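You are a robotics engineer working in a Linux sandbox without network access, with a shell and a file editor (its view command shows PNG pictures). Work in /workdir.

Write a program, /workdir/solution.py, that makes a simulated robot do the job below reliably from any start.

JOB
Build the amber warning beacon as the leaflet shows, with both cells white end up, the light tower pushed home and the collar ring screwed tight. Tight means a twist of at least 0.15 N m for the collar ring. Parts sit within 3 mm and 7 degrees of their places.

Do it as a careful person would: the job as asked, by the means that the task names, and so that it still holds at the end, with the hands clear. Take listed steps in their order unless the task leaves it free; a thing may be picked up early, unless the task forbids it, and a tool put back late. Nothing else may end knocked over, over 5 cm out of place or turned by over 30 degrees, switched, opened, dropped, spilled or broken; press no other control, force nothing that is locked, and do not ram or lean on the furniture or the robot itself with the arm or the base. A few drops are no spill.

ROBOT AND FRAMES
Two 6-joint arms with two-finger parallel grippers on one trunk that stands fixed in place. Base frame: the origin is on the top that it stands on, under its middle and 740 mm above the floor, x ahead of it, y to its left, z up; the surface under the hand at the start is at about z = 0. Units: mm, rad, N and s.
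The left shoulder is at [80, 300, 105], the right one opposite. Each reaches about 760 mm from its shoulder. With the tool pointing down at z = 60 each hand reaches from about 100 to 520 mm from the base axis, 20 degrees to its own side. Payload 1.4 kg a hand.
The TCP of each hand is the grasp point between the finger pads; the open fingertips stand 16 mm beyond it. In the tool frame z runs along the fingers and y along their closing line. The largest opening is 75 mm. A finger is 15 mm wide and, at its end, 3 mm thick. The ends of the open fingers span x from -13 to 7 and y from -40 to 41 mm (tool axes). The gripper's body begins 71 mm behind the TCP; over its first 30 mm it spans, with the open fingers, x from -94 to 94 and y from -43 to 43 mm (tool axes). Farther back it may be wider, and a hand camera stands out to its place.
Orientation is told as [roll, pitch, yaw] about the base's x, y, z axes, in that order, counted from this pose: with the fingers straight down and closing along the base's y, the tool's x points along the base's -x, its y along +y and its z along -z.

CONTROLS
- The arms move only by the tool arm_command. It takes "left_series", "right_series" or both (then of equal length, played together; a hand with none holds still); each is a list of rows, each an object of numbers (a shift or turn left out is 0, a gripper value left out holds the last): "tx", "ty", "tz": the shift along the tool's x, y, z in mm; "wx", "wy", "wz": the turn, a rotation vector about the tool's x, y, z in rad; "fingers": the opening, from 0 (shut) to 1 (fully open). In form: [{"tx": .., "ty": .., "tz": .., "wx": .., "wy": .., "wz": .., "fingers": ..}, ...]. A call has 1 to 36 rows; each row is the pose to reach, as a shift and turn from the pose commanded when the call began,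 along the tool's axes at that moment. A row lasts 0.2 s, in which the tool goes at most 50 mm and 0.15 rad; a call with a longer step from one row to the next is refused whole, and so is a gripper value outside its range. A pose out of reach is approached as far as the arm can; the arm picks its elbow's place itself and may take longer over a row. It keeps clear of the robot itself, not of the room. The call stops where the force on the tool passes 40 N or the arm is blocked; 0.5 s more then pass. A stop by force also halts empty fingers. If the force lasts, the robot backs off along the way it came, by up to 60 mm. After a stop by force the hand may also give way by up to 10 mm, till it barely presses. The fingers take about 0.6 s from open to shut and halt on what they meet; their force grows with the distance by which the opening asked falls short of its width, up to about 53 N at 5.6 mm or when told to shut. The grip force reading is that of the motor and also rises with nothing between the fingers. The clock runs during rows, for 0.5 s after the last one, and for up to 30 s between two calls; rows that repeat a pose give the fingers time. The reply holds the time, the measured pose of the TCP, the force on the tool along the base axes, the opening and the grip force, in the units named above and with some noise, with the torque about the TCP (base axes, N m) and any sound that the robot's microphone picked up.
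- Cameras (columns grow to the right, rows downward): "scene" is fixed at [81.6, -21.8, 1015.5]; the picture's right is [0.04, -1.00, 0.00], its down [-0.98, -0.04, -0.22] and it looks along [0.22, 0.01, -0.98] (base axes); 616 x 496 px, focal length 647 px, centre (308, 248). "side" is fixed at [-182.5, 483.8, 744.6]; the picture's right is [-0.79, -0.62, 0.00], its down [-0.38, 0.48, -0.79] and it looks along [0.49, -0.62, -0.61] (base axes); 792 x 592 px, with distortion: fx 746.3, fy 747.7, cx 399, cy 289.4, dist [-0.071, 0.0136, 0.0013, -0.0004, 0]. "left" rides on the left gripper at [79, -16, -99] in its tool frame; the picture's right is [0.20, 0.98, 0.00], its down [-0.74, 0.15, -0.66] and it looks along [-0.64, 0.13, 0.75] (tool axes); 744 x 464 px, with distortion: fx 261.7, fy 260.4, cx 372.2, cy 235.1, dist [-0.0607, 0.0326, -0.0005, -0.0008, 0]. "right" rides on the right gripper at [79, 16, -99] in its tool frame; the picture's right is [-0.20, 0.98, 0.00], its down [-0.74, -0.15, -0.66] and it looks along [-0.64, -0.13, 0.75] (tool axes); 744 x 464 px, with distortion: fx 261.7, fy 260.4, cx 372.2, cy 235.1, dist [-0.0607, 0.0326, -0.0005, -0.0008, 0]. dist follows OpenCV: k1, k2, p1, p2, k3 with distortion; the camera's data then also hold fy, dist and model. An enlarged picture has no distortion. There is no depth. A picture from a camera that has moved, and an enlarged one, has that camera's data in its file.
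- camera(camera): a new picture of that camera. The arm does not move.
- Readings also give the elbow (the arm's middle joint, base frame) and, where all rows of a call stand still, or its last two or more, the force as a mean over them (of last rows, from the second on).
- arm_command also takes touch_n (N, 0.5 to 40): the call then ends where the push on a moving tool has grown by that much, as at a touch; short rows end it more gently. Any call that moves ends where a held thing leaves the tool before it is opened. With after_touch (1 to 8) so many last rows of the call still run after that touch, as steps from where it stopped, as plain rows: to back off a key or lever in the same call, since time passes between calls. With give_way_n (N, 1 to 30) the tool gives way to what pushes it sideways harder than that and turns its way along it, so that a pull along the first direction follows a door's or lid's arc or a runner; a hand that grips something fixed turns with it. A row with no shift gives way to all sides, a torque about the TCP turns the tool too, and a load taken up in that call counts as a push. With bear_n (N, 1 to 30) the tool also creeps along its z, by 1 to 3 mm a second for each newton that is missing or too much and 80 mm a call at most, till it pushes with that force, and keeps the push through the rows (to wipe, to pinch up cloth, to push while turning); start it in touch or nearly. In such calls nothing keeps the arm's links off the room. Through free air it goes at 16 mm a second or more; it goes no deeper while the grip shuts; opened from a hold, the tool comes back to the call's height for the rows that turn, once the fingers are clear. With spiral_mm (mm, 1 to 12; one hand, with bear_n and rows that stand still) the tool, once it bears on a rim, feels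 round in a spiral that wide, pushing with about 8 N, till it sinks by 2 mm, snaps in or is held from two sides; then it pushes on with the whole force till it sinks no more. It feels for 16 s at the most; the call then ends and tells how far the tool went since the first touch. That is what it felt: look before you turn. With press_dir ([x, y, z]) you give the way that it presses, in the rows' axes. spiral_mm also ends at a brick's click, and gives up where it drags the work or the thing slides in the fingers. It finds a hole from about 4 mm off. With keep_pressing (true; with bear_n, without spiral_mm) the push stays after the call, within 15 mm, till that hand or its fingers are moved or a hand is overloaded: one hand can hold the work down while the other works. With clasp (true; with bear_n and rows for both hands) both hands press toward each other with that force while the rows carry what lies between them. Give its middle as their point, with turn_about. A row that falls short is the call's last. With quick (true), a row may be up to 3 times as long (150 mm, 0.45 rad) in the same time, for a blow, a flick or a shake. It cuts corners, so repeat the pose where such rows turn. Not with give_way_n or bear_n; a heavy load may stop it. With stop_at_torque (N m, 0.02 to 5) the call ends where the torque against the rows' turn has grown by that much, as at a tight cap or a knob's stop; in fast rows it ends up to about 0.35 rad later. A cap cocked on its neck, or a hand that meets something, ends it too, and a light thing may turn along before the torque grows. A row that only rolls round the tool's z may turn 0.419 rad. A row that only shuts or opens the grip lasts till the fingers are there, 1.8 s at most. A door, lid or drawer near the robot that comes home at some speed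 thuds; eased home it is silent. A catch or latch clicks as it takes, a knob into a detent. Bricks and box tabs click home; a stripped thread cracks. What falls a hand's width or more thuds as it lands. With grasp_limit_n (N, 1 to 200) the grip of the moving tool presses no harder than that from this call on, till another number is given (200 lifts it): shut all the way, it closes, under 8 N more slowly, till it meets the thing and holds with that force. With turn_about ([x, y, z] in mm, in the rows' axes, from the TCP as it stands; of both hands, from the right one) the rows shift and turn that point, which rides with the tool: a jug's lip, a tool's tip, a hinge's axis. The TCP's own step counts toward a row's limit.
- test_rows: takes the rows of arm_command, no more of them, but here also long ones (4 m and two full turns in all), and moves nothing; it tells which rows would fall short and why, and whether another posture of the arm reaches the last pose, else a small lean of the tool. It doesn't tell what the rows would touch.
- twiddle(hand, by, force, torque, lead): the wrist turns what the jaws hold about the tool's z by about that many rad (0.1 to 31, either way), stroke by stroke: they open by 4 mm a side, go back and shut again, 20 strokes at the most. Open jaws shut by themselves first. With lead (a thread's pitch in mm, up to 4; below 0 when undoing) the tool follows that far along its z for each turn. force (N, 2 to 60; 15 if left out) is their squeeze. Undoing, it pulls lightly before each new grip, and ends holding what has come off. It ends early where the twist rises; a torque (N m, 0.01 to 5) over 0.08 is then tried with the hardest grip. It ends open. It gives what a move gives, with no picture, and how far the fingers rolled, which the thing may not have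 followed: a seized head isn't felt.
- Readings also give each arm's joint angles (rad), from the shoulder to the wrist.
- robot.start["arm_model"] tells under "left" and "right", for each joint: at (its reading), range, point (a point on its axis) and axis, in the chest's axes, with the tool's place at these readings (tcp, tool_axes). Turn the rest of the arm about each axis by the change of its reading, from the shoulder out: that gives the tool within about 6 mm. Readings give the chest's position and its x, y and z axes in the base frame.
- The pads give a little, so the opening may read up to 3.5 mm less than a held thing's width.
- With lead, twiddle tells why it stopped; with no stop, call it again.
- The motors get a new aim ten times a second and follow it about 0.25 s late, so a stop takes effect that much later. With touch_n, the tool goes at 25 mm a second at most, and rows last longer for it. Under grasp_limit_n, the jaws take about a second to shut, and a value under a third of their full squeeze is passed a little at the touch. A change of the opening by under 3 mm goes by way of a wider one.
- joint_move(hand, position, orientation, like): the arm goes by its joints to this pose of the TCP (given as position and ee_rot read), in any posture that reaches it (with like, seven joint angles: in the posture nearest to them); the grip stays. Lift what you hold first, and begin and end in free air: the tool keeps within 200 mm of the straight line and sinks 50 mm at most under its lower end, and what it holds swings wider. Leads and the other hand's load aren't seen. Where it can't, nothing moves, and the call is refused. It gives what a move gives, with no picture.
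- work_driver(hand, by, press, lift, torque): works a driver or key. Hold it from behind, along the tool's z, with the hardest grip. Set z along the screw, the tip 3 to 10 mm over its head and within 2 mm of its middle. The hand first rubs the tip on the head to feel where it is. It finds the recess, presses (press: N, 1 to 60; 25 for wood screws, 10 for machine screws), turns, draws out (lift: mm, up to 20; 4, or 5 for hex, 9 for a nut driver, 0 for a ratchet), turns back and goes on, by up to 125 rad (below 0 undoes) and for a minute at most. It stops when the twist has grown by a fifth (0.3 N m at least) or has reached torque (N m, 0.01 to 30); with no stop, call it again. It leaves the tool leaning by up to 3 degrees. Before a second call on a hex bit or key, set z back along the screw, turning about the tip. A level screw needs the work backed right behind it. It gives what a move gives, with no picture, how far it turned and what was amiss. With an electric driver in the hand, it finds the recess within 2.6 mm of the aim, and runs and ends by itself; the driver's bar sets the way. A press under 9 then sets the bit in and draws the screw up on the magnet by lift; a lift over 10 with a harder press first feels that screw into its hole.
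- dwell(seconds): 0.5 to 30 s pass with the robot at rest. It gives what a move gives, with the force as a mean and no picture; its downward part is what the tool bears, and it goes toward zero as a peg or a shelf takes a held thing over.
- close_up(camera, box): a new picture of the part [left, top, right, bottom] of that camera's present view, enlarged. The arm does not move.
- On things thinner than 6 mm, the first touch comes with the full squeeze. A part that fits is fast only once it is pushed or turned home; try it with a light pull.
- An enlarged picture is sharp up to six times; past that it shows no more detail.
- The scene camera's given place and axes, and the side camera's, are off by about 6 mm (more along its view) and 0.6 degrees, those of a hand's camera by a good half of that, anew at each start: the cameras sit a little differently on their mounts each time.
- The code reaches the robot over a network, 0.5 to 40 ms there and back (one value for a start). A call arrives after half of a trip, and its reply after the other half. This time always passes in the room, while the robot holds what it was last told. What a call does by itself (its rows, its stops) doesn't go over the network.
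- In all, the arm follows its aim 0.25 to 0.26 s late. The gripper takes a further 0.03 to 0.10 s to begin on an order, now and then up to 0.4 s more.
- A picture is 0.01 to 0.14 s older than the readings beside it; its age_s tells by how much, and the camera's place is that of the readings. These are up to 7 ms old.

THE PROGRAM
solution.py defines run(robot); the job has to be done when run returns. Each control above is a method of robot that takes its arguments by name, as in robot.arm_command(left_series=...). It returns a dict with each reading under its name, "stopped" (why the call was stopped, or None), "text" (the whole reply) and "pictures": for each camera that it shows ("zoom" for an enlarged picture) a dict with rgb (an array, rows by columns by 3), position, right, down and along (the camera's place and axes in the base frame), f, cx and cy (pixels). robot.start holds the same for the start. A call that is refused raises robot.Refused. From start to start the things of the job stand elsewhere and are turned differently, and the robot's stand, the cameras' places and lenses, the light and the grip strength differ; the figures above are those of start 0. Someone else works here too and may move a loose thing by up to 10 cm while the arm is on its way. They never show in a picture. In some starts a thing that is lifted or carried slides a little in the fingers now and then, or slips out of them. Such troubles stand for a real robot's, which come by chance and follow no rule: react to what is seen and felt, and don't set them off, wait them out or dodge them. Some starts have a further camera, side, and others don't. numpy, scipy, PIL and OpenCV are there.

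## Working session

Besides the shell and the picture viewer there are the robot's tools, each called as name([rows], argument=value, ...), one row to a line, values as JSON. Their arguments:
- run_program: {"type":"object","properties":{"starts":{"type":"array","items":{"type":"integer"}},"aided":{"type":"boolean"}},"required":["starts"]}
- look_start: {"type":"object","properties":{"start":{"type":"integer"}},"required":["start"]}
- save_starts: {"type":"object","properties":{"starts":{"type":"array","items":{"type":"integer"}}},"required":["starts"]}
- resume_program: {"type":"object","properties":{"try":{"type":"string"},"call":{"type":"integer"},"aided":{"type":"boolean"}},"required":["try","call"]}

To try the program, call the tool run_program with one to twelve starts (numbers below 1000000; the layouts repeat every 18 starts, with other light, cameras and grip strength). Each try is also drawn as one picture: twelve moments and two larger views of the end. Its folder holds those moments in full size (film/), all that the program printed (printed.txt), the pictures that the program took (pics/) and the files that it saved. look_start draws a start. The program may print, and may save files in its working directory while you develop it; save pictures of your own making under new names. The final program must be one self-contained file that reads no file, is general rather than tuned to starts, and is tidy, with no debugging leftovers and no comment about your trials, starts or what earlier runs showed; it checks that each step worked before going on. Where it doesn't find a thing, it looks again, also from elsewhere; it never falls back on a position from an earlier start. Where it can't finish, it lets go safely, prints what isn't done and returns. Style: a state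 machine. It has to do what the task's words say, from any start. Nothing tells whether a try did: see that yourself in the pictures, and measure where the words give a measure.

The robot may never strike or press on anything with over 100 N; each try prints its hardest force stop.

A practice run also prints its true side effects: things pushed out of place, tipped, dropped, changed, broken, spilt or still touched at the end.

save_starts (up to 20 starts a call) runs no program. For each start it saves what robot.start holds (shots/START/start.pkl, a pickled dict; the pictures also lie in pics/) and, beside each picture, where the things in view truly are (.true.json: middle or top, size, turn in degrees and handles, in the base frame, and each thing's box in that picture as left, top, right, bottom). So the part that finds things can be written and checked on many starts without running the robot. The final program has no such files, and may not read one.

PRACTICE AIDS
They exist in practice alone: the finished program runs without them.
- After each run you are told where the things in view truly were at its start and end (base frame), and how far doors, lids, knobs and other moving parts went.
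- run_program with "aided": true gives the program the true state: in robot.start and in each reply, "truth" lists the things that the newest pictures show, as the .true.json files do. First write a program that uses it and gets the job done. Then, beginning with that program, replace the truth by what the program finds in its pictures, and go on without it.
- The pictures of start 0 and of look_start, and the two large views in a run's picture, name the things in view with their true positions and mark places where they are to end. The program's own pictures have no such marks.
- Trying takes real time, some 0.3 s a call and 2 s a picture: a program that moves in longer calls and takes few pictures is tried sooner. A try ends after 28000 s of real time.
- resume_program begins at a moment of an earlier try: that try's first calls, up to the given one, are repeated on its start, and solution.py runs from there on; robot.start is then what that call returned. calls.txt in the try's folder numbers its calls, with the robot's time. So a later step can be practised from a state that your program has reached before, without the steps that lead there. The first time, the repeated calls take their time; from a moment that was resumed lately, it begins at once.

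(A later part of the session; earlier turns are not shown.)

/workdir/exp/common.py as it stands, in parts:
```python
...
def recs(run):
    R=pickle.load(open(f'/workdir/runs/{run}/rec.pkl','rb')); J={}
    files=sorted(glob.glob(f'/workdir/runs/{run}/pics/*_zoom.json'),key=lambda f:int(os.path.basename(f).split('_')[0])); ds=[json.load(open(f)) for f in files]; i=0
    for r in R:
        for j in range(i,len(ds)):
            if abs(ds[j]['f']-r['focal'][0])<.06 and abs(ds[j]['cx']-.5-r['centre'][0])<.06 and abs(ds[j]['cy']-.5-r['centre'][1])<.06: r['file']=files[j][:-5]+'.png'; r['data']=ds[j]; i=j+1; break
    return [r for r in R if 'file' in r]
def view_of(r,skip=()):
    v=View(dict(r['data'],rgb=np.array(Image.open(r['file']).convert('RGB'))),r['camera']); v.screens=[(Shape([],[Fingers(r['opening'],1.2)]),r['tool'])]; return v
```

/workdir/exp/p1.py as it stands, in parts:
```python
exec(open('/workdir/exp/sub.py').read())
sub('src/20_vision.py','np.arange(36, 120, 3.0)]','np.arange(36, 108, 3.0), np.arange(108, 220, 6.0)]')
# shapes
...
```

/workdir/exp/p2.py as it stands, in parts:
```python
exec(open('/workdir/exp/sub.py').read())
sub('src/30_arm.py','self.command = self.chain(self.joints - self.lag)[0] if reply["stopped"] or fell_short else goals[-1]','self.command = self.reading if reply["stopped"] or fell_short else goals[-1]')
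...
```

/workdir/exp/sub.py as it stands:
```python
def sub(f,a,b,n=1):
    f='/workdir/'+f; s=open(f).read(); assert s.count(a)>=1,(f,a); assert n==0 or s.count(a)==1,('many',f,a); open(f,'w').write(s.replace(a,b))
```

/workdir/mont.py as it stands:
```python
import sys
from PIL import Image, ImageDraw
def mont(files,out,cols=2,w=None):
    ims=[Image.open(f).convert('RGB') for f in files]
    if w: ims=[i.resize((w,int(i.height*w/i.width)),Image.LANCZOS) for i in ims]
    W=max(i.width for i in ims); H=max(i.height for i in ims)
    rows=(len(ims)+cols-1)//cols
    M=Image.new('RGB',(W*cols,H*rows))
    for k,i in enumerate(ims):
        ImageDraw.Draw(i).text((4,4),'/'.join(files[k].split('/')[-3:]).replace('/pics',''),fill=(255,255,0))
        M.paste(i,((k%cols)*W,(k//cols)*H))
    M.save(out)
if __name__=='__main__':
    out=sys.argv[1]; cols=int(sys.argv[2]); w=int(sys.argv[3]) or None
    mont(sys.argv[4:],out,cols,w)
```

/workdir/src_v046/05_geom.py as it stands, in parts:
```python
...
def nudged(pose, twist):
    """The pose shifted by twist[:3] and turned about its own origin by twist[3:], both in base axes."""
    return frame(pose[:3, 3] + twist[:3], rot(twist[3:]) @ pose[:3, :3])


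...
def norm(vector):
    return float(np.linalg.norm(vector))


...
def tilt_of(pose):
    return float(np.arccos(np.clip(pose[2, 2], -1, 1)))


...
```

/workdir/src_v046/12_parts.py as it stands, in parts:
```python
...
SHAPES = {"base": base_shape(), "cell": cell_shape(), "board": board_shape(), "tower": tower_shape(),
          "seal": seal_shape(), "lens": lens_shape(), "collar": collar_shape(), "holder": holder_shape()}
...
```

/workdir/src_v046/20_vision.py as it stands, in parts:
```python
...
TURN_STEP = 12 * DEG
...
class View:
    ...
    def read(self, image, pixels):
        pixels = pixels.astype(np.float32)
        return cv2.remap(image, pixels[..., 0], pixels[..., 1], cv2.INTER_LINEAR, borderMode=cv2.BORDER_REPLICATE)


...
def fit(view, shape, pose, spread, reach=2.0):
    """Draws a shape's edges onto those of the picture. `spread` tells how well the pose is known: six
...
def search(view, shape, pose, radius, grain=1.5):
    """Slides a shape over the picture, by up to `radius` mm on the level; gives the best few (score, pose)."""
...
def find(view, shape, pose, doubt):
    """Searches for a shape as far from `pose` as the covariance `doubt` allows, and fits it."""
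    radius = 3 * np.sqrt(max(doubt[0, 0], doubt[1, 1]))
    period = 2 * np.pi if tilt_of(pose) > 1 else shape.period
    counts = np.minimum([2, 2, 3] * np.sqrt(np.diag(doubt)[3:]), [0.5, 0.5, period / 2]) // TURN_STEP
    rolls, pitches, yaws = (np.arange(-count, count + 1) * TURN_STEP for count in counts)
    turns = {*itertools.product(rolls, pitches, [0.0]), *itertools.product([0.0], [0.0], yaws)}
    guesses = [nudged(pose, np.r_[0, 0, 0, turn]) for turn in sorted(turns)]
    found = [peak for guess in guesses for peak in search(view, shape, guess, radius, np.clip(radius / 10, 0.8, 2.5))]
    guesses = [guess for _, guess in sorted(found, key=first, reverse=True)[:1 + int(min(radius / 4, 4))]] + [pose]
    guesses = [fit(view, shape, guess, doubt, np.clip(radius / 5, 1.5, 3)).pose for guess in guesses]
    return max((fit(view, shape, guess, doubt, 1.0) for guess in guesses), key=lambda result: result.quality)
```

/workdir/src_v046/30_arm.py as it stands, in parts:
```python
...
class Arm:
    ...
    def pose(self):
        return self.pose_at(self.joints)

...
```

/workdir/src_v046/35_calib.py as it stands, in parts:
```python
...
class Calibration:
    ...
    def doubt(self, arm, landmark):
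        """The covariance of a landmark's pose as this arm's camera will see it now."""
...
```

```bash
cd /workdir && s(){ awk -F'[][ ]' -v a=$2 -v b=$3 '$2>=a && $2<=b' runs/046_start$1/log.txt | grep -v 'arm [rl]' | cut -c1-${4:-170}; echo ....; }; s 181 176 206; s 180 276 300
```

```text
[177 278s] STATE 177 check
[177 278s] == CHECK board
[177 278s] INSPECT base board
[179 280s] look base q 0.80 n 195 moved [ 0.34 -0.08  0.53] [-0.1  0.   0.5] sd [2.3 2.3 1.5] -> [ 295.9 -209.2    0.5] yaw -8.3 tilt 0.0
[179 280s] look board q 0.87 n 151 moved [-0.43  0.24 -0.08] [ 0.1  0.1 -0.7] sd [1. 1. 2.] -> [ 295.6 -209.    66.4] yaw 171.0 tilt 0.2
[179 280s] STATE 179 fetch
[179 280s] == FETCH tower
[179 280s] DIRECT tower
[179 280s] direct => (inf, None) cpu 0.4
[179 280s] STAGED tower
[179 280s] staged => ('left', [0, -35], 'skew 0', 0.0, '[ 310.  -120.     6.7] yaw -130.7 tilt 90.0') cpu 0.5
[179 280s] CALIBRATE left tower
[181 293s] FIND_FINGERS
[182 293s] find_fingers => (2, '[2.45 2.26 1.07] [-0.2 -0.1  0.3]') cpu 0.1
[183 293s] look tower q 0.44 n 61 moved [-31.92 -17.2    8.57] [-0.6  3.4 -0.8] sd [21.8 17.2 19.4] -> [ 113.5 -256.2   15.3] yaw 156.3 tilt 92.0
[184 293s] look tower q 0.44 n 51 moved [-37.05 -22.64   7.35] [ 2.   4.3 -4. ] sd [22.3 17.9 19.4] -> [ 108.4 -261.6   14. ] yaw 155.1 tilt 90.2
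[184 293s] !! SETBACK fetch the tower is not where it was expected | must_see:1834 < calibrate:1864 < g:2497 < carry_out:2311
[184 293s] == RECOVER tower
[184 293s] == MEASURE tower
[184 293s] INSPECT tower
[187 305s] look tower q 0.94 n 133 moved [-0.6  0.4  1.4] [ 0.2  0.4 -0.1] sd [12.1 12.3  1.5] -> [ 144.8 -238.6    8. ] yaw 154.6 tilt 90.0
[187 305s] look tower q 0.81 n 113 moved [ 9.71 21.63  1.33] [  0.7  -0.2 179.8] sd [12.1 12.3  1.5] -> [ 155.1 -217.4    8. ] yaw 63.6 tilt 89.9
[187 305s] STATE 187 fetch
[187 305s] == FETCH tower
[187 305s] DIRECT tower
[187 305s] direct => (inf, None) cpu 0.4
[187 305s] STAGED tower
[187 305s] staged => ('left', [0, -35], 'skew 0', 0.0, '[ 310.  -120.     6.7] yaw -130.8 tilt 90.0') cpu 0.5
[187 305s] CALIBRATE left tower
[189 319s] FIND_FINGERS
[190 319s] find_fingers => (3, '[2.4  2.23 1.03] [-0.2 -0.   0.3]') cpu 0.1
[191 319s] look tower q 0.34 n 48 moved [-42.04 -28.06   7.1 ] [ 0.   3.7 -0.2] sd [21.8 17.2 19.3] -> [ 103.3 -266.8   13.8] yaw 157.4 tilt 91.6
[192 319s] look tower q 0.33 n 46 moved [-42.1  -23.76   5.35] [ 1.6  2.5 -2.8] sd [22.3 17.9 19.4] -> [ 103.2 -262.5   12. ] yaw 154.3 tilt 89.7
[192 319s] !! SETBACK fetch the tower is not where it was expected | must_see:1834 < calibrate:1864 < g:2497 < carry_out:2311
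[192 319s] == RECOVER tower
[192 319s] == MEASURE tower
[192 319s] INSPECT tower
[195 331s] look tower q 0.94 n 133 moved [-0.7   0.13  1.22] [0.2 0.4 0.1] sd [12.1 12.3  1.5] -> [ 144.6 -238.6    7.9] yaw 154.7 tilt 90.0
[195 331s] look tower q 0.81 n 113 moved [ 9.58 21.37  1.14] [  0.7  -0.2 180. ] sd [12.1 12.3  1.5] -> [ 154.9 -217.4    7.8] yaw 63.7 tilt 89.9
[195 331s] STATE 195 fetch
[195 331s] == FETCH tower
[195 331s] DIRECT tower
[195 331s] direct => (inf, None) cpu 0.3
[195 331s] STAGED tower
[195 331s] staged => ('left', [0, -35], 'skew 0', 0.0, '[ 310.  -120.     6.7] yaw -130.7 tilt 90.0') cpu 0.5
[195 331s] CALIBRATE left tower
[197 344s] FIND_FINGERS
[198 344s] find_fingers => (4, '[2.45 2.3  1.05] [-0.1 -0.1  0.3]') cpu 0.1
[199 344s] look tower q 0.37 n 52 moved [-34.38 -19.46   8.41] [-0.2  3.4 -1. ] sd [21.8 17.2 19.4] -> [ 110.7 -258.2   15.1] yaw 156.2 tilt 91.7
[200 344s] look tower q 0.38 n 53 moved [-33.56 -18.13   8.72] [ 1.3  3.9 -3.3] sd [22.3 17.9 19.4] -> [ 111.5 -256.8   15.4] yaw 155.1 tilt 90.6
[200 344s] !! SETBACK fetch the tower is not where it was expected | must_see:1834 < calibrate:1864 < g:2497 < carry_out:2311
[200 344s] == RECOVER tower
[200 344s] == MEASURE tower
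[200 344s] INSPECT tower
[203 356s] look tower q 0.96 n 154 moved [-0.52 -0.01  1.56] [0.3 0.2 0.1] sd [12.1 12.3  1.5] -> [ 144.5 -238.7    8.2] yaw 154.7 tilt 89.9
[203 356s] look tower q 0.85 n 135 moved [ 9.61 21.25  1.82] [  0.4  -0.1 180. ] sd [12.1 12.3  1.5] -> [ 154.6 -217.5    8.5] yaw 63.9 tilt 90.0
[203 356s] STATE 203 fetch
[203 356s] == FETCH tower
[203 356s] DIRECT tower
[203 356s] direct => (inf, None) cpu 0.2
[203 356s] STAGED tower
[203 356s] staged => ('left', [0, -35], 'skew 0', 0.0, '[ 310.  -120.     6.7] yaw -130.7 tilt 90.0') cpu 0.4
[203 356s] CALIBRATE left tower
[206 369s] look tower q 0.81 n 114 moved [-18.26  -5.87  15.1 ] [-2.3  0.8 -0.4] sd [22.2 17.7 18.8] -> [ 126.7 -244.7   21.8] yaw 153.7 tilt 92.4
....
[277 380s] look base q 0.83 n 185 moved [ 0.07 -0.28  0.04] [ 0.  -0.  -0.1] sd [1.5 1.5 1.4] -> [ 413.1 -105.2    0.1] yaw -173.2 tilt 0.1
[277 380s] look seal q 0.82 n 108 moved [-0.14  0.16  0.36] [ 0.2 -0.3  0. ] sd [1.1 2.3 2.5] -> [ 413.1 -104.6  111.1] yaw -68.4 tilt 0.5
[277 380s]   off seal away -0.31 side 0.33 h 64.60 [ 0.1 -0.  -0.2]
[278 383s] ALIGN right seal 30 0.45
[279 383s] look base q 0.84 n 170 moved [-0.87  0.63  0.02] [-0.2 -0.1 -0. ] sd [1.5 1.5 1.4] -> [ 412.2 -104.4    0.1] yaw -173.2 tilt 0.2
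[279 383s] look seal q 0.94 n 106 moved [-0.14  0.17  0.57] [ 0.3 -0.1 -0. ] sd [1.1 2.3 2.5] -> [ 411.8 -104.2   77.5] yaw -68.3 tilt 0.4
[279 383s]   off seal away 0.06 side -0.22 h 30.82 [ 0.2 -0.1 -0.1]
[283 387s] STATE 283 settle
[283 387s] == SETTLE seal
[283 387s] CENTRE_SEAL right
[283 387s] STRADDLE right 1.1331731159542933 41 70
[284 388s] !! SETBACK settle a pose is out of the right arm's reach | travel:1119 < straddle:2077 < g:2497 < centre_seal:2088
[284 388s] == RECOVER seal
[284 388s] STATE 284 check
[284 388s] == CHECK seal
[284 388s] INSPECT base seal
[286 392s] look base q 0.79 n 191 moved [0.21 0.27 0.76] [-0.  -0.2 -0.1] sd [2.2 2.2 1.4] -> [ 413.1 -104.6    0.8] yaw -173.2 tilt 0.2
[286 392s] look seal q 0.94 n 102 moved [-0.12 -0.08 -0.01] [-0.3  0.1 -0. ] sd [1. 1. 2.] -> [ 412.8 -104.7   46.8] yaw -68.2 tilt 0.3
[286 392s] STATE 286 fetch
[286 392s] == FETCH lens
[286 392s] DIRECT lens
[286 392s] direct => (np.float64(0.6), ('right', -12, 'skew 0', 0, False)) cpu 1.0
[286 392s] PICK right lens 
[288 396s] look lens q 0.89 n 112 moved [ 0.16  1.83 -0.32] [ 0.3 -0.6  0. ] sd [1.7 1.6 1.5] -> [301.4 -94.6  -0.3] yaw -1.2 tilt 0.7
[291 399s] look lens q 0.80 n 102 moved [ 0.4   1.09 -0.38] [ 0.3 -0.6  0. ] sd [1.6 1.5 1.5] -> [301.5 -94.5  -0.4] yaw -13.9 tilt 0.7
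[297 403s] look lens q 0.68 n 88 moved [ 0.95 -0.71  0.06] [ 0.2 -0.5 -0. ] sd [1.5 1.5 1.4] -> [302.1 -96.   -0. ] yaw -17.1 tilt 0.6
....
```

View /workdir/runs/046_start180/film.png

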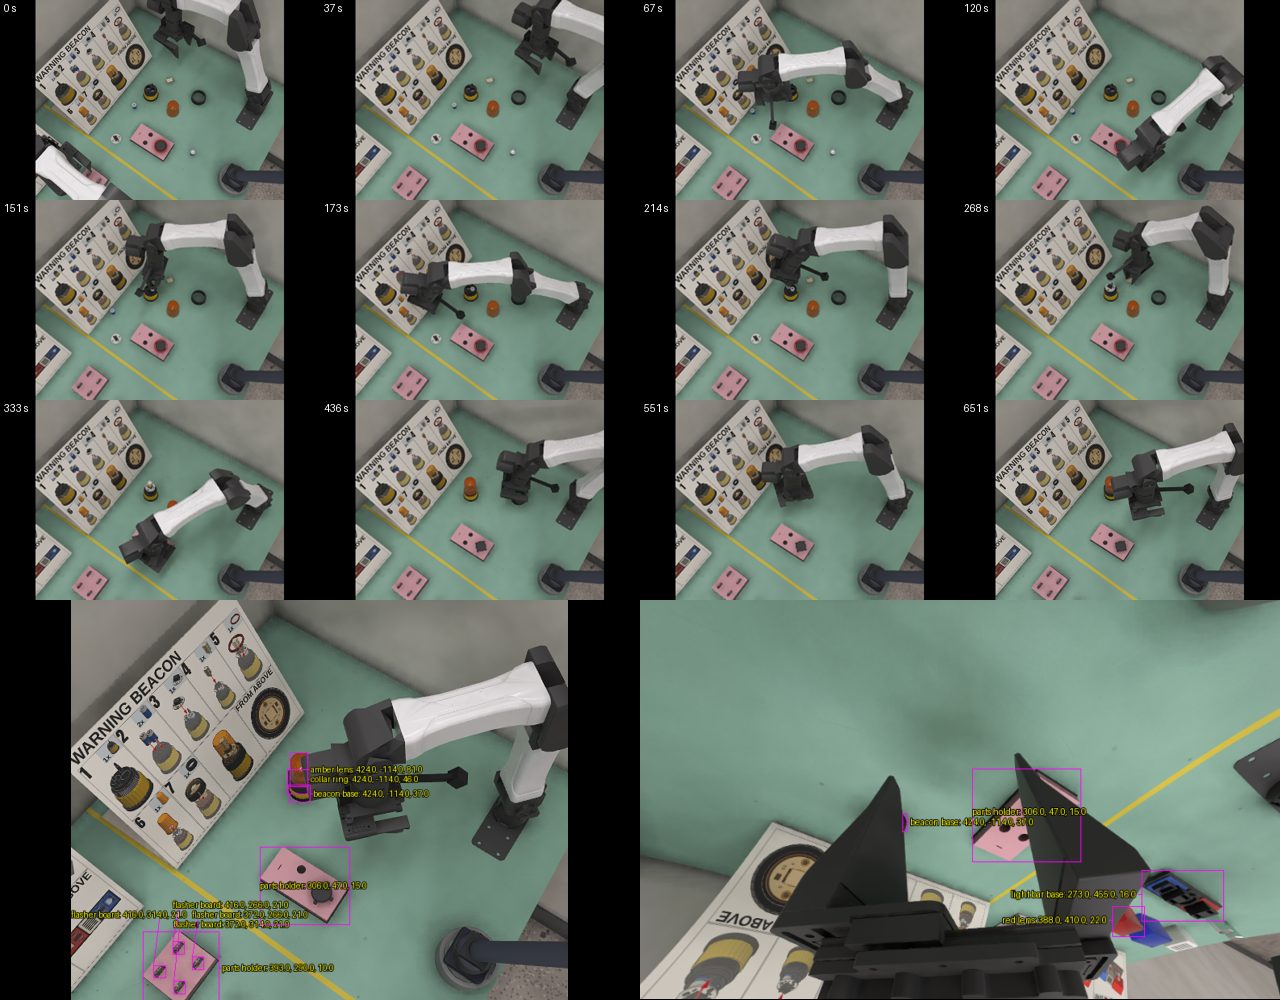

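```bash
cd /workdir && cat exp/common.py; cat exp/a29.py | head -30; cat src/35_calib.py
```

```text
import sys,os,glob,pickle,json,time
from PIL import Image
for f in sorted(glob.glob('/workdir/src/[0-8]*.py')): exec(compile(open(f).read(),f,'exec'))
np.set_printoptions(precision=2,suppress=True,linewidth=200)
def load(run):
    R=pickle.load(open(f'{run}/rec.pkl','rb'))
    for r in R: r['pic']=dict(r['cam'],rgb=np.array(Image.open(f"{run}/{r['file']}").convert('RGB')))
    return R
def draw(view,items,gamma=0.7,text=None):
    im=(255*(view.rgb/255)**gamma).astype(np.uint8).copy()
    for shape,pose in items:
        t=Trace(view,shape,pose)
        if not len(t.chosen): continue
        sc=view.scale(pose[:3,3]); g,s=find_edges(view,t,max(.3*sc,2))
        for p,gg,ss in zip(t.pixels,g,s):
            ok=abs(gg)<max(.22*sc,1.2) and ss>.12
            cv2.circle(im,tuple(int(round(v*16)) for v in p),18,(0,255,0) if ok else (255,0,255),-1,cv2.LINE_AA,4)
    if text: cv2.putText(im,text,(4,im.shape[0]-8),0,.5,(255,255,0),1,cv2.LINE_AA)
    return im
def sheet(ims,out,cols=2,w=None):
    if w: ims=[cv2.resize(i,(w,int(i.shape[0]*w/i.shape[1])),interpolation=cv2.INTER_AREA) for i in ims]
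    H=max(i.shape[0] for i in ims);W=max(i.shape[1] for i in ims); M=np.zeros((H*((len(ims)+cols-1)//cols),W*cols,3),np.uint8)
    for k,i in enumerate(ims): M[k//cols*H:k//cols*H+i.shape[0],k%cols*W:k%cols*W+i.shape[1]]=i
    Image.fromarray(M).save(out)
class FakeLink:
    def __init__(s,start=0): s.reply=pickle.load(open(f'/workdir/shots/{start}/start.pkl','rb'))
def state(path):
    link=FakeLink()
    class U(pickle.Unpickler):
        def persistent_load(s,i): return link if i[0]=='link' else globals()[i[1]] if i[0]=='cls' else SHAPES[i[1]]
    H=U(open(path,'rb')).load(); link.reply={**link.reply,**getattr(H,'saved_reply',{})}; return H
def ps(p): return '%s yaw %.1f tilt %.1f'%(p[:3,3].round(1),yaw_of(p)/DEG,tilt_of(p)/DEG)
def get(H,kind): return next(p for p in H.world.parts if p.kind==kind)
def recs(run):
    R=pickle.load(open(f'/workdir/runs/{run}/rec.pkl','rb')); J={}
    files=sorted(glob.glob(f'/workdir/runs/{run}/pics/*_zoom.json'),key=lambda f:int(os.path.basename(f).split('_')[0])); ds=[json.load(open(f)) for f in files]; i=0
    for r in R:
        for j in range(i,len(ds)):
            if abs(ds[j]['f']-r['focal'][0])<.06 and abs(ds[j]['cx']-.5-r['centre'][0])<.06 and abs(ds[j]['cy']-.5-r['centre'][1])<.06: r['file']=files[j][:-5]+'.png'; r['data']=ds[j]; i=j+1; break
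    return [r for r in R if 'file' in r]
def view_of(r,skip=()):
    v=View(dict(r['data'],rgb=np.array(Image.open(r['file']).convert('RGB'))),r['camera']); v.screens=[(Shape([],[Fingers(r['opening'],1.2)]),r['tool'])]; return v
exec(open('/workdir/exp/common.py').read()); exec(open('/workdir/exp/why.py').read())
J=state('/workdir/runs/043_start156/state_213.pkl'); W=J.world; arm=W.arms[0]; part=arm.held
print([(p.kind,p.middle[:2].round()) for p in W.parts],'wall',W.obstacles[1].shape.solids[0].high[1], 'foot',arm.foot)
cost,seat,rel=J.planner.best_seat(arm,part,inverse(part.local),arm.opening,gap=0.4); print(cost)
goal=arm.joints_for(over(W.base.pose@seat,22,part)); load=(part.shape,part.local); op=arm.opening
print('from',(arm.joints/DEG).round(),arm.pose[:3,3].round(),whyq(J,arm,arm.joints,op,load=load),'| to',(goal/DEG).round(),arm.pose_at(goal)[:3,3].round(),whyq(J,arm,goal,op,load=load))
for wp,room in itertools.islice(W.ways(arm,goal,op,load),5):
    steps=np.vstack([np.linspace(a,b,int(np.abs(b-a).max()/.04)+2)[1:] for a,b in zip([arm.joints]+wp,wp)]); r=[W.room(arm,q,op,load) for q in steps]; i=int(np.argmin(r))
    print('  %d/%d'%(i,len(steps)),(steps[i]/DEG).round(),arm.pose_at(steps[i])[:3,3].round(),whyq(J,arm,steps[i],op,load=load))
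for q in np.linspace(arm.joints,goal,12): print((q/DEG).round(),whyq(J,arm,W.raised(arm,q,op,load,110),op,load=load))
J=state('/workdir/runs/043_start156/state_43.pkl'); W=J.world; P=J.planner; base=W.base; parts=J.waiting
print([(p.kind,p.middle[:2].round()) for p in W.parts]); print('here',P.site_cost(base.pose,parts))
foot,here=W.arms[0].foot,base.pose[:3,3]*[1,1,0]; ideal=foot+unit((here-foot)*[1,1,0])*285
for place in P.spots(base,ideal)[:240:12]:
    print(place[:2],round(norm((place-foot)[:2])),[round(P.site_cost(P.moved(base,place,wrapped(np.arctan2(*(place-foot)[1::-1])+side-yaw_of(base.pose),np.pi)),parts),1) for side in (-30*DEG,30*DEG)])
# ---------------------------------------------------------------- calibration

POSE_NOISE = np.r_[[0.7] * 3, [0.25 * DEG] * 3]
UNKNOWN = np.r_[[40.0] * 3, [0.5] * 3]


def fit_noise(result, eye):
    """The covariance of a fitted pose. Its distance from the eye hangs on the exact size of its outline."""
    depth = np.r_[0.004 * (result.pose[:3, 3] - eye), 0, 0, 0]
    return 4 * np.linalg.inv(result.information + np.diag(UNKNOWN ** -2.0)) + np.outer(depth, depth)


class Landmark:
    """A thing for as long as it stays put: its best pose, and the first guess with its deviations."""

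    def __init__(self, pose, spread):
        self.pose, self.guess, self.spread = pose, pose, np.asarray(spread, float)


class Calibration:
    """Finds the errors of both arms and the poses of landmarks from all that the hand cameras have seen."""

    def __init__(self, arms):
        self.arms, self.sightings, self.landmarks = arms, [], []
        self.covariance = None
        self.solve()

    def add(self, arm, landmark, result):
        if landmark not in self.landmarks:
            self.landmarks.append(landmark)
        pose = arm.pose
        lever = np.eye(6)
        lever[:3, 3:] = -cross_matrix(result.pose[:3, 3] - pose[:3, 3])
        noise = fit_noise(result, arm.camera[:3, 3]) + (lever * POSE_NOISE ** 2) @ lever.T
        self.sightings.append((arm, arm.joints, inverse(arm.camera) @ result.pose, np.linalg.inv(noise), landmark))
        self.solve()

    def columns(self, item):
        if item in self.arms:
            return 18 * self.arms.index(item) + np.arange(18)
        return 18 * len(self.arms) + 6 * self.landmarks.index(item) + np.arange(6)

    def solve(self):
        for turn in range(4 if len(self.sightings) < 12 else 2):
            size = 18 * len(self.arms) + 6 * len(self.landmarks)
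            normal, gradient = np.zeros((size, size)), np.zeros(size)

            def weigh(columns, jacobian, residual, weight):
                normal[np.ix_(columns, columns)] += jacobian.T @ weight @ jacobian
                gradient[columns] += jacobian.T @ weight @ residual

            for arm in self.arms:
                weigh(self.columns(arm), np.eye(18), arm.errors, np.diag(ARM_ERRORS ** -2.0))
                tip = arm.pose_at(arm.home)[:3, 3]
                weigh(self.columns(arm), arm.error_jacobian(arm.home, tip)[:3], tip - arm.chain(arm.home)[0][:3, 3],
                      np.eye(3) / 7.0 ** 2)
            for mark in self.landmarks:
                weigh(self.columns(mark), np.eye(6), twist_to(mark.guess, mark.pose), np.diag(mark.spread ** -2.0))
            for index, (arm, q, seen, weight, mark) in enumerate(self.sightings):
                pose = arm.pose_at(q) @ arm.mount @ seen
                residual = twist_to(mark.pose, pose)
                fresh = turn == 0 and index == len(self.sightings) - 1
                trust = 1.0 if fresh else 1 / (1 + residual @ weight @ residual / 16)
                weigh(np.r_[self.columns(arm), self.columns(mark)],
                      np.hstack([arm.error_jacobian(q, pose[:3, 3]), -np.eye(6)]), residual, trust * weight)
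            self.covariance = np.linalg.inv(normal)
            step = -self.covariance @ gradient
            for arm in self.arms:
                arm.errors = arm.errors + step[self.columns(arm)]
            for mark in self.landmarks:
                mark.pose = nudged(mark.pose, step[self.columns(mark)])

    def doubt(self, arm, landmark):
        """The covariance of a landmark's pose as this arm's camera will see it now."""
        jacobian, columns = arm.error_jacobian(arm.joints, landmark.pose[:3, 3]), self.columns(arm)
        own = np.diag(4 * POSE_NOISE ** 2)
        if landmark in self.landmarks:
            jacobian, columns = np.hstack([jacobian, -np.eye(6)]), np.r_[columns, self.columns(landmark)]
        else:
            own = own + np.diag(landmark.spread ** 2)
        return jacobian @ self.covariance[np.ix_(columns, columns)] @ jacobian.T + own
```

```bash
cd /workdir && cat > exp/a30.py <<'E'
exec(open('/workdir/exp/common.py').read())
def find2(view, shape, pose, doubt):
    radius = 3 * np.sqrt(max(doubt[0, 0], doubt[1, 1]))
    period = 2 * np.pi if tilt_of(pose) > 1 else shape.period
    counts = np.minimum([2, 2, 3] * np.sqrt(np.diag(doubt)[3:]), [0.5, 0.5, period / 2]) // TURN_STEP
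    rolls, pitches, yaws = (np.arange(-count, count + 1) * TURN_STEP for count in counts)
    turns = {*itertools.product(rolls, pitches, [0.0]), *itertools.product([0.0], [0.0], yaws)}
    sight=pose[:3,3]-view.eye; n=2*np.sqrt(doubt[2,2])//(0.08*norm(sight))
    guesses = [nudged(pose, np.r_[0.08*k*sight, turn]) for turn in sorted(turns) for k in np.arange(-n,n+1)]
    found = [peak for guess in guesses for peak in search(view, shape, guess, radius, np.clip(radius / 10, 0.8, 2.5))]
    guesses = [guess for _, guess in sorted(found, key=first, reverse=True)[:1 + int(min(radius / 4, 4))]] + [pose]
    guesses = [fit(view, shape, guess, doubt, np.clip(radius / 5, 1.5, 3)).pose for guess in guesses]
    return max((fit(view, shape, guess, doubt, 1.0) for guess in guesses), key=lambda result: result.quality)
for run in sorted(glob.glob('/workdir/runs/04[236]_start*')):
    run=os.path.basename(run)
    for r in recs(run):
        f=r['fits'][0]
        if f['doubt'][2,2]>36:
            v=view_of(r); t=time.time(); b=find2(v,SHAPES[f['kind']],f['expected'],f['doubt'])
            print(run,r['name'],r['side'][0],'sdz %.0f'%f['doubt'][2,2]**.5,'q %.2f -> %.2f'%(f['quality'],b.quality),(b.pose-f['pose'])[:3,3].round(1),'%.1fs'%(time.time()-t))
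E
OMP_NUM_THREADS=1 python exp/a30.py | awk '{print}' | cut -c1-110
```

```text
042_start152 039_base r sdz 7 q 0.80 -> 0.80 [-0.  0.  0.] 1.4s
042_start153 017_base r sdz 7 q 0.84 -> 0.84 [ 0. -0.  0.] 1.1s
042_start155 019_base r sdz 12 q 0.86 -> 0.86 [0. 0. 0.] 2.8s
042_start155 139_cell l sdz 9 q 0.87 -> 0.87 [-0. -0.  0.] 0.4s
042_start158 022_base r sdz 9 q 0.20 -> 0.20 [0. 0. 0.] 1.6s
042_start158 025_base r sdz 12 q 0.93 -> 0.52 [ 1.  -0.2  1.5] 3.4s
042_start158 162_tower l sdz 14 q 0.98 -> 0.98 [-0. -0. -0.] 0.8s
042_start160 019_base r sdz 8 q 0.81 -> 0.81 [-0.  0. -0.] 1.4s
042_start160 057_cell l sdz 9 q 0.85 -> 0.85 [0. 0. 0.] 0.4s
042_start163 018_base r sdz 10 q 0.86 -> 0.86 [-0.  0.  0.] 2.8s
042_start163 192_tower l sdz 19 q 0.80 -> 0.79 [3.4 3.2 2.7] 0.6s
043_start154 046_base r sdz 8 q 0.77 -> 0.77 [-0.  0. -0.] 1.5s
043_start156 018_base r sdz 10 q 0.84 -> 0.84 [ 0.  0. -0.] 3.6s
043_start157 048_base r sdz 8 q 0.80 -> 0.80 [0. 0. 0.] 1.6s
043_start159 026_base r sdz 7 q 0.76 -> 0.76 [0. 0. 0.] 1.7s
043_start161 018_base r sdz 9 q 0.22 -> 0.22 [0. 0. 0.] 1.6s
043_start161 021_base r sdz 9 q 0.88 -> 0.88 [ 0. -0.  0.] 1.8s
043_start162 044_base r sdz 10 q 0.87 -> 0.87 [0. 0. 0.] 2.4s
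043_start164 034_base r sdz 7 q 0.84 -> 0.84 [ 0.  0. -0.] 1.3s
043_start165 018_base r sdz 8 q 0.79 -> 0.79 [ 0. -0.  0.] 1.3s
043_start166 031_base r sdz 7 q 0.77 -> 0.77 [ 0.  0. -0.] 1.3s
043_start167 017_base r sdz 7 q 0.84 -> 0.84 [ 0.  0. -0.] 1.1s
043_start168 039_base r sdz 9 q 0.88 -> 0.88 [ 0.  0. -0.] 1.2s
043_start169 044_base r sdz 10 q 0.87 -> 0.87 [ 0. -0. -0.] 2.4s
046_start170 016_base r sdz 7 q 0.81 -> 0.81 [-0. -0.  0.] 1.5s
046_start171 017_base r sdz 8 q 0.82 -> 0.82 [ 0. -0. -0.] 1.5s
046_start172 045_base r sdz 8 q 0.79 -> 0.79 [0. 0. 0.] 1.3s
046_start173 021_base r sdz 12 q 0.87 -> 0.87 [-0.  0. -0.] 3.2s
046_start173 122_cell l sdz 13 q 0.98 -> 0.98 [ 0. -0.  0.] 0.3s
046_start174 018_base r sdz 9 q 0.74 -> 0.74 [ 0.  0. -0.] 1.6s
046_start175 043_base r sdz 8 q 0.83 -> 0.83 [0. 0. 0.] 1.5s
046_start176 019_base r sdz 9 q 0.78 -> 0.78 [0. 0. 0.] 1.6s
046_start177 019_base r sdz 7 q 0.14 -> 0.14 [0. 0. 0.] 1.5s
046_start177 022_base r sdz 7 q 0.13 -> 0.13 [0. 0. 0.] 1.3s
046_start177 025_base r sdz 7 q 0.17 -> 0.17 [0. 0. 0.] 1.4s
046_start177 027_cell r sdz 8 q 0.96 -> 0.96 [-0.  0. -0.] 0.4s
046_start178 040_base r sdz 8 q 0.82 -> 0.82 [-0.  0.  0.] 1.4s
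046_start178 119_cell l sdz 9 q 0.84 -> 0.84 [ 0.  0. -0.] 0.5s
046_start179 018_base r sdz 9 q 0.78 -> 0.78 [0. 0. 0.] 1.6s
046_start180 017_base r sdz 10 q 0.88 -> 0.88 [ 0.  0. -0.] 2.8s
046_start181 020_base r sdz 10 q 0.84 -> 0.84 [-0. -0.  0.] 2.3s
046_start181 183_tower l sdz 19 q 0.44 -> 0.72 [15.2 14.2  6.3] 0.7s
046_start181 184_tower l sdz 19 q 0.44 -> 0.64 [18.3 18.1  6.6] 1.4s
046_start181 191_tower l sdz 19 q 0.34 -> 0.70 [23.7 24.9  8.3] 0.6s
046_start181 192_tower l sdz 19 q 0.33 -> 0.69 [23.4 19.9  9.9] 1.4s
046_start181 199_tower l sdz 19 q 0.37 -> 0.69 [15.3 14.3  6.2] 0.8s
046_start181 200_tower l sdz 19 q 0.38 -> 0.68 [8.1 8.9 2.6] 1.7s
046_start181 206_tower l sdz 19 q 0.81 -> 0.81 [-0. -0. -0.] 0.7s
```

```bash
cd /workdir && python - <<'E'
exec(open('exp/sub.py').read())
sub('src/20_vision.py','''    guesses = [nudged(pose, np.r_[0, 0, 0, turn]) for turn in sorted(turns)]
''','''    deeper = 0.08 * (pose[:3, 3] - view.eye)
    depths = 2 * np.sqrt(doubt[2, 2]) // norm(deeper)
    guesses = [nudged(pose, np.r_[k * deeper, turn]) for turn in sorted(turns) for k in np.arange(-depths, depths + 1)]
''')
E
s(){ awk -F'[][ ]' -v a=$2 -v b=$3 '$2>=a && $2<=b' runs/046_start$1/log.txt | cut -c1-${4:-170}; echo ....; }; grep -n 'PLUG\|SETTLE\|CHECK tower\|PRESS_ON\|FIT tower\|press_home' runs/046_start178/log.txt | cut -c1-80 | head -50; grep -A4 'CHECK tower' runs/046_start17[38]/log.txt | grep look | cut -c18-200
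```

```text
424:[265 376s] == FIT tower
474:[284 403s] PLUG right tower
485:[293 413s] press_home => False cpu 0.1
497:[303 425s] press_home => False cpu 0.1
509:[313 437s] press_home => False cpu 0.1
521:[323 449s] press_home => False cpu 0.1
533:[333 461s] press_home => False cpu 0.1
538:[336 465s] == SETTLE tower
539:[336 465s] PRESS_ON right tower
559:[350 487s] press_home => False cpu 0.1
562:[351 488s] == CHECK tower
569:[353 489s] == SETTLE tower
570:[353 489s] PRESS_ON right tower
590:[367 508s] press_home => False cpu 0.1
593:[368 509s] == CHECK tower
600:[370 511s] == SETTLE tower
601:[370 511s] PRESS_ON right tower
621:[384 530s] press_home => False cpu 0.1
624:[385 531s] == CHECK tower
631:[387 533s] == SETTLE tower
632:[387 533s] PRESS_ON right tower
652:[401 552s] press_home => False cpu 0.1
655:[402 553s] == CHECK tower
662:[404 554s] == SETTLE tower
663:[404 554s] PRESS_ON right tower
683:[418 573s] press_home => False cpu 0.1
686:[419 574s] == CHECK tower
711:[431 586s] == FIT tower
764:[450 609s] PLUG right tower
773:[457 617s] press_home => True cpu 0.0
778:[460 620s] == CHECK tower
899:[546 714s] == SETTLE seal
/log.txt-[232 372s] look base q 0.77 n 193 moved [-0.33  2.35  0.06] [ 0.1 -0.2 -0.5] sd [2.2 2.2 1.5] -> [249.8 -28.1   0.1] yaw -156.0 tilt 0.1
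/log.txt-[232 372s] look tower q 0.69 n 97 moved [-0.02 -0.52  0.25] [-0.7  0.2 -0.1] sd [1. 1. 2.] -> [249.6 -28.7  77.9] yaw -156.1 tilt 0.6
/log.txt-[353 489s] look base q 0.79 n 206 moved [1.04 0.64 0.  ] [ 0.4 -0.2  0.4] sd [2.2 2.2 1.5] -> [ 256.6 -107.     0. ] yaw 76.3 tilt 0.4
/log.txt-[353 489s] look tower q 0.11 n 15 moved [-2.2  -0.57  0.86] [-0.2 -0.2  0.3] sd [1. 1. 2.] -> [ 254.1 -108.1   78.5] yaw 76.7 tilt 0.4
/log.txt-[370 511s] look base q 0.79 n 205 moved [ 0.64  0.61 -0.05] [ 0.3 -0.2  0.4] sd [2.2 2.2 1.5] -> [ 256.5 -107.1   -0.1] yaw 76.4 tilt 0.4
/log.txt-[370 511s] look tower q 0.09 n 13 moved [-0.04  0.91  0.65] [-0.9 -0.4  0.7] sd [1. 1. 2.] -> [ 256.2 -106.6   78.2] yaw 77.1 tilt 0.8
/log.txt-[387 533s] look base q 0.81 n 209 moved [0.35 1.04 0.32] [ 0.3 -0.1  1. ] sd [2.2 2.2 1.5] -> [ 256.1 -106.6    0.3] yaw 77.1 tilt 0.3
/log.txt-[387 533s] look tower q 0.11 n 15 moved [-2.18 -0.63  0.93] [-0.3 -0.3  0.3] sd [1. 1. 2.] -> [ 253.7 -107.7   78.8] yaw 77.4 tilt 0.4
/log.txt-[404 554s] look base q 0.81 n 209 moved [0.59 0.26 0.15] [ 0.3 -0.   0.5] sd [2.1 2.1 1.5] -> [ 256.2 -107.2    0.1] yaw 77.1 tilt 0.3
/log.txt-[404 554s] look tower q 0.17 n 24 moved [-0.23 -0.2  -0.7 ] [-1.4 -1.8 -1.1] sd [1. 1. 2.] -> [ 255.9 -107.8   77. ] yaw 76.1 tilt 2.2
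/log.txt-[421 576s] look base q 0.81 n 210 moved [0.98 0.01 0.08] [ 0.3 -0.1  0.1] sd [2.1 2.1 1.5] -> [ 256.4 -107.4    0.1] yaw 76.9 tilt 0.3
/log.txt-[421 576s] look tower q 0.10 n 14 moved [-2.17 -0.7   1.05] [-0.6 -0.5  0.3] sd [1. 1. 2.] -> [ 254.1 -108.5   78.7] yaw 77.2 tilt 0.7
/log.txt-[462 622s] look base q 0.80 n 207 moved [ 0.52 -0.13  0.09] [ 0.2 -0.2  0.4] sd [2.1 2.1 1.5] -> [ 256.3 -107.3    0.1] yaw 77.2 tilt 0.2
/log.txt-[462 622s] look tower q 0.86 n 120 moved [-0.6   0.03  0.37] [-0.   0.3 -0.6] sd [1. 1. 2.] -> [ 255.5 -107.5   78.1] yaw 76.5 tilt 0.2
```

```bash
cd /workdir && s(){ awk -F'[][ ]' -v a=$2 -v b=$3 '$2>=a && $2<=b' runs/046_start$1/log.txt | cut -c1-${4:-150}; echo ....; }; s 178 276 303 | grep -v 'look base'; s 178 353 353; s 178 446 458 | grep -v 'look base'; ls runs/046_start178/my | awk -F_ '$1>=268 && $1<=450' | tr '\n' ' '; python mont.py pics/m1.png 3 500 runs/046_start178/my/2[78]*_tower.jpg runs/046_start178/my/353*.jpg runs/046_start178/my/449*.jpg
```

```text
[276 394s]    arm r 1  F [0.4, 0.7, -0.2] T [-0.06, -0.01, 0.01] w 12.1 27.4  
[277 394s] look board q 0.87 n 41 moved [ 0.13 -0.35 -0.95] [ 0.3 -0.   0.9] sd [1. 1. 2.] -> [ 254.1 -107.4   65.1] yaw 77.8 tilt 0.4
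[277 394s] look tower q 0.79 n 19 moved [ 5.19 -0.13 -0.89] [ -0.2 -11.5   0.7] sd [2.4 0.8 2.5] -> [ 259.5 -108.4   87.5] yaw 78.6 tilt 11.4
[277 394s]   off tower away 0.20 side -0.85 h 11.70 [-0.   0.1  0. ]
[278 396s]    arm r 1  F [0.0, -0.3, -0.8] T [0.0, -0.04, -0.01] w 12.1 27.0  
[279 396s] look board q 0.82 n 42 moved [ 0.15 -0.32 -0.9 ] [ 0.4 -0.2  1.1] sd [1. 1. 2.] -> [ 254.  -107.4   65.1] yaw 78.0 tilt 0.5
[279 396s] look tower q 0.79 n 19 moved [ 5.2  -0.14 -0.84] [ -0.2 -11.5   0.7] sd [2.4 0.8 2.5] -> [ 258.9 -109.6   87.7] yaw 78.5 tilt 11.5
[279 396s]   off tower away -0.11 side -2.00 h 11.89 [-0.2  0.  -0.3]
[280 398s]    arm r 1  F [0.3, 0.0, -1.3] T [-0.02, 0.03, 0.01] w 12.1 27.1  
[281 398s] look board q 0.84 n 42 moved [ 0.15 -0.34 -0.99] [ 0.2 -0.2  1. ] sd [1. 1. 2.] -> [ 254.  -107.4   64.9] yaw 77.8 tilt 0.4
[281 398s] look tower q 0.79 n 19 moved [ 5.21 -0.13 -0.8 ] [ -0.3 -11.6   0.9] sd [2.4 0.8 2.5] -> [ 258.6 -108.7   88. ] yaw 78.6 tilt 11.6
[281 398s]   off tower away -0.49 side -1.23 h 12.33 [ 0.  -0.  -0.1]
[282 400s]    arm r 1  F [0.3, -1.0, -0.2] T [0.0, -0.02, 0.04] w 12.1 27.3  
[283 400s] look board q 0.89 n 39 moved [ 0.1  -0.38 -0.99] [ 0.4 -0.2  0.8] sd [1. 1. 2.] -> [ 254.1 -107.1   64.9] yaw 77.7 tilt 0.4
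[283 400s] look tower q 0.79 n 19 moved [ 5.15 -0.13 -0.87] [ -0.2 -11.5   0.7] sd [2.4 0.8 2.5] -> [ 258.9 -107.4   88. ] yaw 78.5 tilt 11.4
[283 400s]   off tower away -0.30 side -0.05 h 12.38 [0.3 0.1 0.1]
[284 403s]    arm r 5  F [-1.2, -0.9, 2.6] T [-0.03, 0.01, 0.01] w 12.1 28.0  
[284 403s] PLUG right tower
[284 403s] PRESS_HOME right 
[285 404s]    arm r 3  F [0.0, -0.1, 2.8] T [-0.01, 0.02, -0.01] w 12.1 27.8  
[286 405s]    arm r 3  F [-0.3, -0.2, 5.2] T [-0.02, -0.09, 0.0] w 12.1 26.9  
[287 406s]    arm r 3  F [0.2, 0.6, 8.7] T [-0.02, -0.03, 0.0] w 12.1 27.3  
[288 407s]    arm r 3  F [-0.4, 0.7, 10.5] T [-0.02, -0.08, 0.02] w 12.1 27.6  
[289 408s]    arm r 3  F [-0.9, 0.3, 11.6] T [-0.07, -0.13, 0.01] w 12.1 27.5  
[290 410s]    arm r 3  F [-0.1, 0.7, 15.0] T [-0.09, -0.09, -0.03] w 12.1 27.4  
[291 411s]    arm r 3  F [-0.6, 0.5, 16.7] T [-0.06, -0.13, -0.03] w 12.1 27.6  
[292 412s]    arm r 3  F [-1.1, 0.0, 21.2] T [-0.06, -0.12, -0.01] w 12.1 27.6  
[293 413s]    arm r 5  F [0.9, -0.9, -0.8] T [-0.03, -0.03, 0.02] w 12.1 27.6  
[293 413s] press_home => False cpu 0.1
[294 415s]    arm r 3  F [-0.3, -0.9, -0.5] T [0.0, -0.04, 0.0] w 12.1 27.4  
[294 415s] PRESS_HOME right 
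[295 416s]    arm r 3  F [-0.5, 0.5, 2.2] T [-0.01, -0.04, -0.02] w 12.1 27.7  
[296 417s]    arm r 3  F [0.0, -0.5, 7.0] T [-0.04, 0.01, 0.01] w 12.1 27.1  
[297 418s]    arm r 3  F [0.7, 1.0, 7.9] T [-0.05, -0.03, -0.01] w 12.1 27.5  
[298 419s]    arm r 3  F [-0.7, -0.9, 10.1] T [-0.07, -0.07, -0.02] w 12.1 27.1  
[299 420s]    arm r 3  F [1.0, 0.6, 14.4] T [-0.06, -0.09, -0.03] w 12.1 27.5  
[300 422s]    arm r 3  F [0.5, -0.4, 14.3] T [-0.12, -0.09, 0.03] w 12.1 27.6  
[301 423s]    arm r 3  F [0.0, 0.2, 17.6] T [-0.09, -0.11, -0.01] w 12.1 27.4  
[302 424s]    arm r 3  F [0.5, 0.2, 20.3] T [-0.05, -0.11, -0.01] w 12.1 27.4  
[303 425s]    arm r 5  F [0.4, -1.4, 0.1] T [0.0, -0.01, 0.03] w 12.1 28.1  
[303 425s] press_home => False cpu 0.1
....
[353 489s] look base q 0.79 n 206 moved [1.04 0.64 0.  ] [ 0.4 -0.2  0.4] sd [2.2 2.2 1.5] -> [ 256.6 -107.     0. ] yaw 76.3 tilt 0.4
[353 489s] look tower q 0.11 n 15 moved [-2.2  -0.57  0.86] [-0.2 -0.2  0.3] sd [1. 1. 2.] -> [ 254.1 -108.1   78.5] yaw 76.7 tilt 0.4
[353 489s] look tower q 0.86 n 121 moved [ 3.42  8.26 -0.75] [-9.3  2.6  0.5] sd [4. 4. 4.] -> [257.6 -99.8  77.7] yaw 77.1 tilt 9.4
[353 489s] STATE 353 settle
[353 489s] == SETTLE tower
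[353 489s] PRESS_ON right tower
....
[446 604s]    arm r 1  F [0.5, 0.5, -0.6] T [-0.02, -0.01, 0.01] w 12.1 27.7  
[447 604s] look board q 0.89 n 128 moved [-0.12  0.15 -0.32] [-0.4  0.  -0.2] sd [1. 1. 2.] -> [ 256.1 -107.8   65.5] yaw 76.5 tilt 0.2
[447 604s] look tower q 0.75 n 48 moved [ 0.15  0.37 -0.86] [-0.7  0.1 -0.2] sd [0.8 2.4 2.5] -> [ 255.5 -107.2   88.4] yaw 76.5 tilt 0.7
[447 604s]   off tower away -0.13 side 0.74 h 12.18 [0.1 0.1 0.2]
[448 606s]    arm r 1  F [1.8, 0.3, 0.4] T [0.0, 0.01, 0.07] w 12.1 26.8  
[449 606s] look board q 0.90 n 131 moved [-0.13  0.16 -0.34] [-0.3 -0.1 -0. ] sd [1. 1. 2.] -> [ 255.6 -107.1   65.7] yaw 76.6 tilt 0.2
[449 606s] look tower q 0.72 n 46 moved [ 0.2   0.5  -1.05] [-0.8  0.2 -0.1] sd [0.8 2.4 2.5] -> [ 256.1 -106.8   88.2] yaw 76.5 tilt 0.8
[449 606s]   off tower away -0.11 side -0.39 h 11.88 [ 0.1 -0.4  0. ]
[450 609s]    arm r 5  F [0.6, 0.4, 3.0] T [-0.02, 0.02, 0.0] w 12.1 27.4  
[450 609s] PLUG right tower
[450 609s] PRESS_HOME right 
[451 610s]    arm r 3  F [-0.2, -0.9, 2.8] T [0.01, 0.0, 0.03] w 12.1 27.3  
[452 611s]    arm r 3  F [-0.1, 0.1, 5.1] T [0.04, -0.01, 0.01] w 12.1 27.7  
[453 612s]    arm r 3  F [0.9, 0.6, 5.7] T [0.06, -0.04, -0.02] w 12.1 27.0  
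[454 613s]    arm r 3  F [0.3, 0.2, 5.4] T [0.01, -0.01, 0.02] w 12.1 26.5  
[455 614s]    arm r 3  F [0.6, 0.3, 11.5] T [0.03, -0.04, 0.05] w 12.1 27.3  heard: snap
[456 616s]    arm r 3  F [-0.6, -0.6, 17.0] T [0.05, 0.0, 0.09] w 12.1 27.6  
[457 617s]    arm r 3  F [0.2, -2.0, -0.5] T [0.02, -0.02, -0.01] w 12.1 27.2  
[457 617s] press_home => True cpu 0.0
[458 618s]    arm r 2  F [0.5, -0.6, -0.4] T [0.0, -0.02, 0.03] w 16.7 0.0  
....
269_base_board_tower.jpg 271_base_board_tower.jpg 273_base_board_tower.jpg 275_base_board_tower.jpg 277_base_board_tower.jpg 279_base_board_tower.jpg 281_base_board_tower.jpg 283_base_board_tower.jpg 338_base_tower.jpg 340_base_tower.jpg 353_base_tower.jpg 355_base_tower.jpg 357_base_tower.jpg 370_base_tower.jpg 372_base_tower.jpg 374_base_tower.jpg 387_base_tower.jpg 389_base_tower.jpg 391_base_tower.jpg 404_base_tower.jpg 406_base_tower.jpg 408_base_tower.jpg 421_base_tower.jpg 423_tower.jpg 425_tower.jpg 427_tower.jpg 431_tower.jpg 433_base_board_tower.jpg 435_base_board_tower.jpg 437_base_board_tower.jpg 439_base_board_tower.jpg 441_base_board_tower.jpg 443_base_board_tower.jpg 445_base_board_tower.jpg 447_base_board_tower.jpg 449_base_board_tower.jpg 
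```

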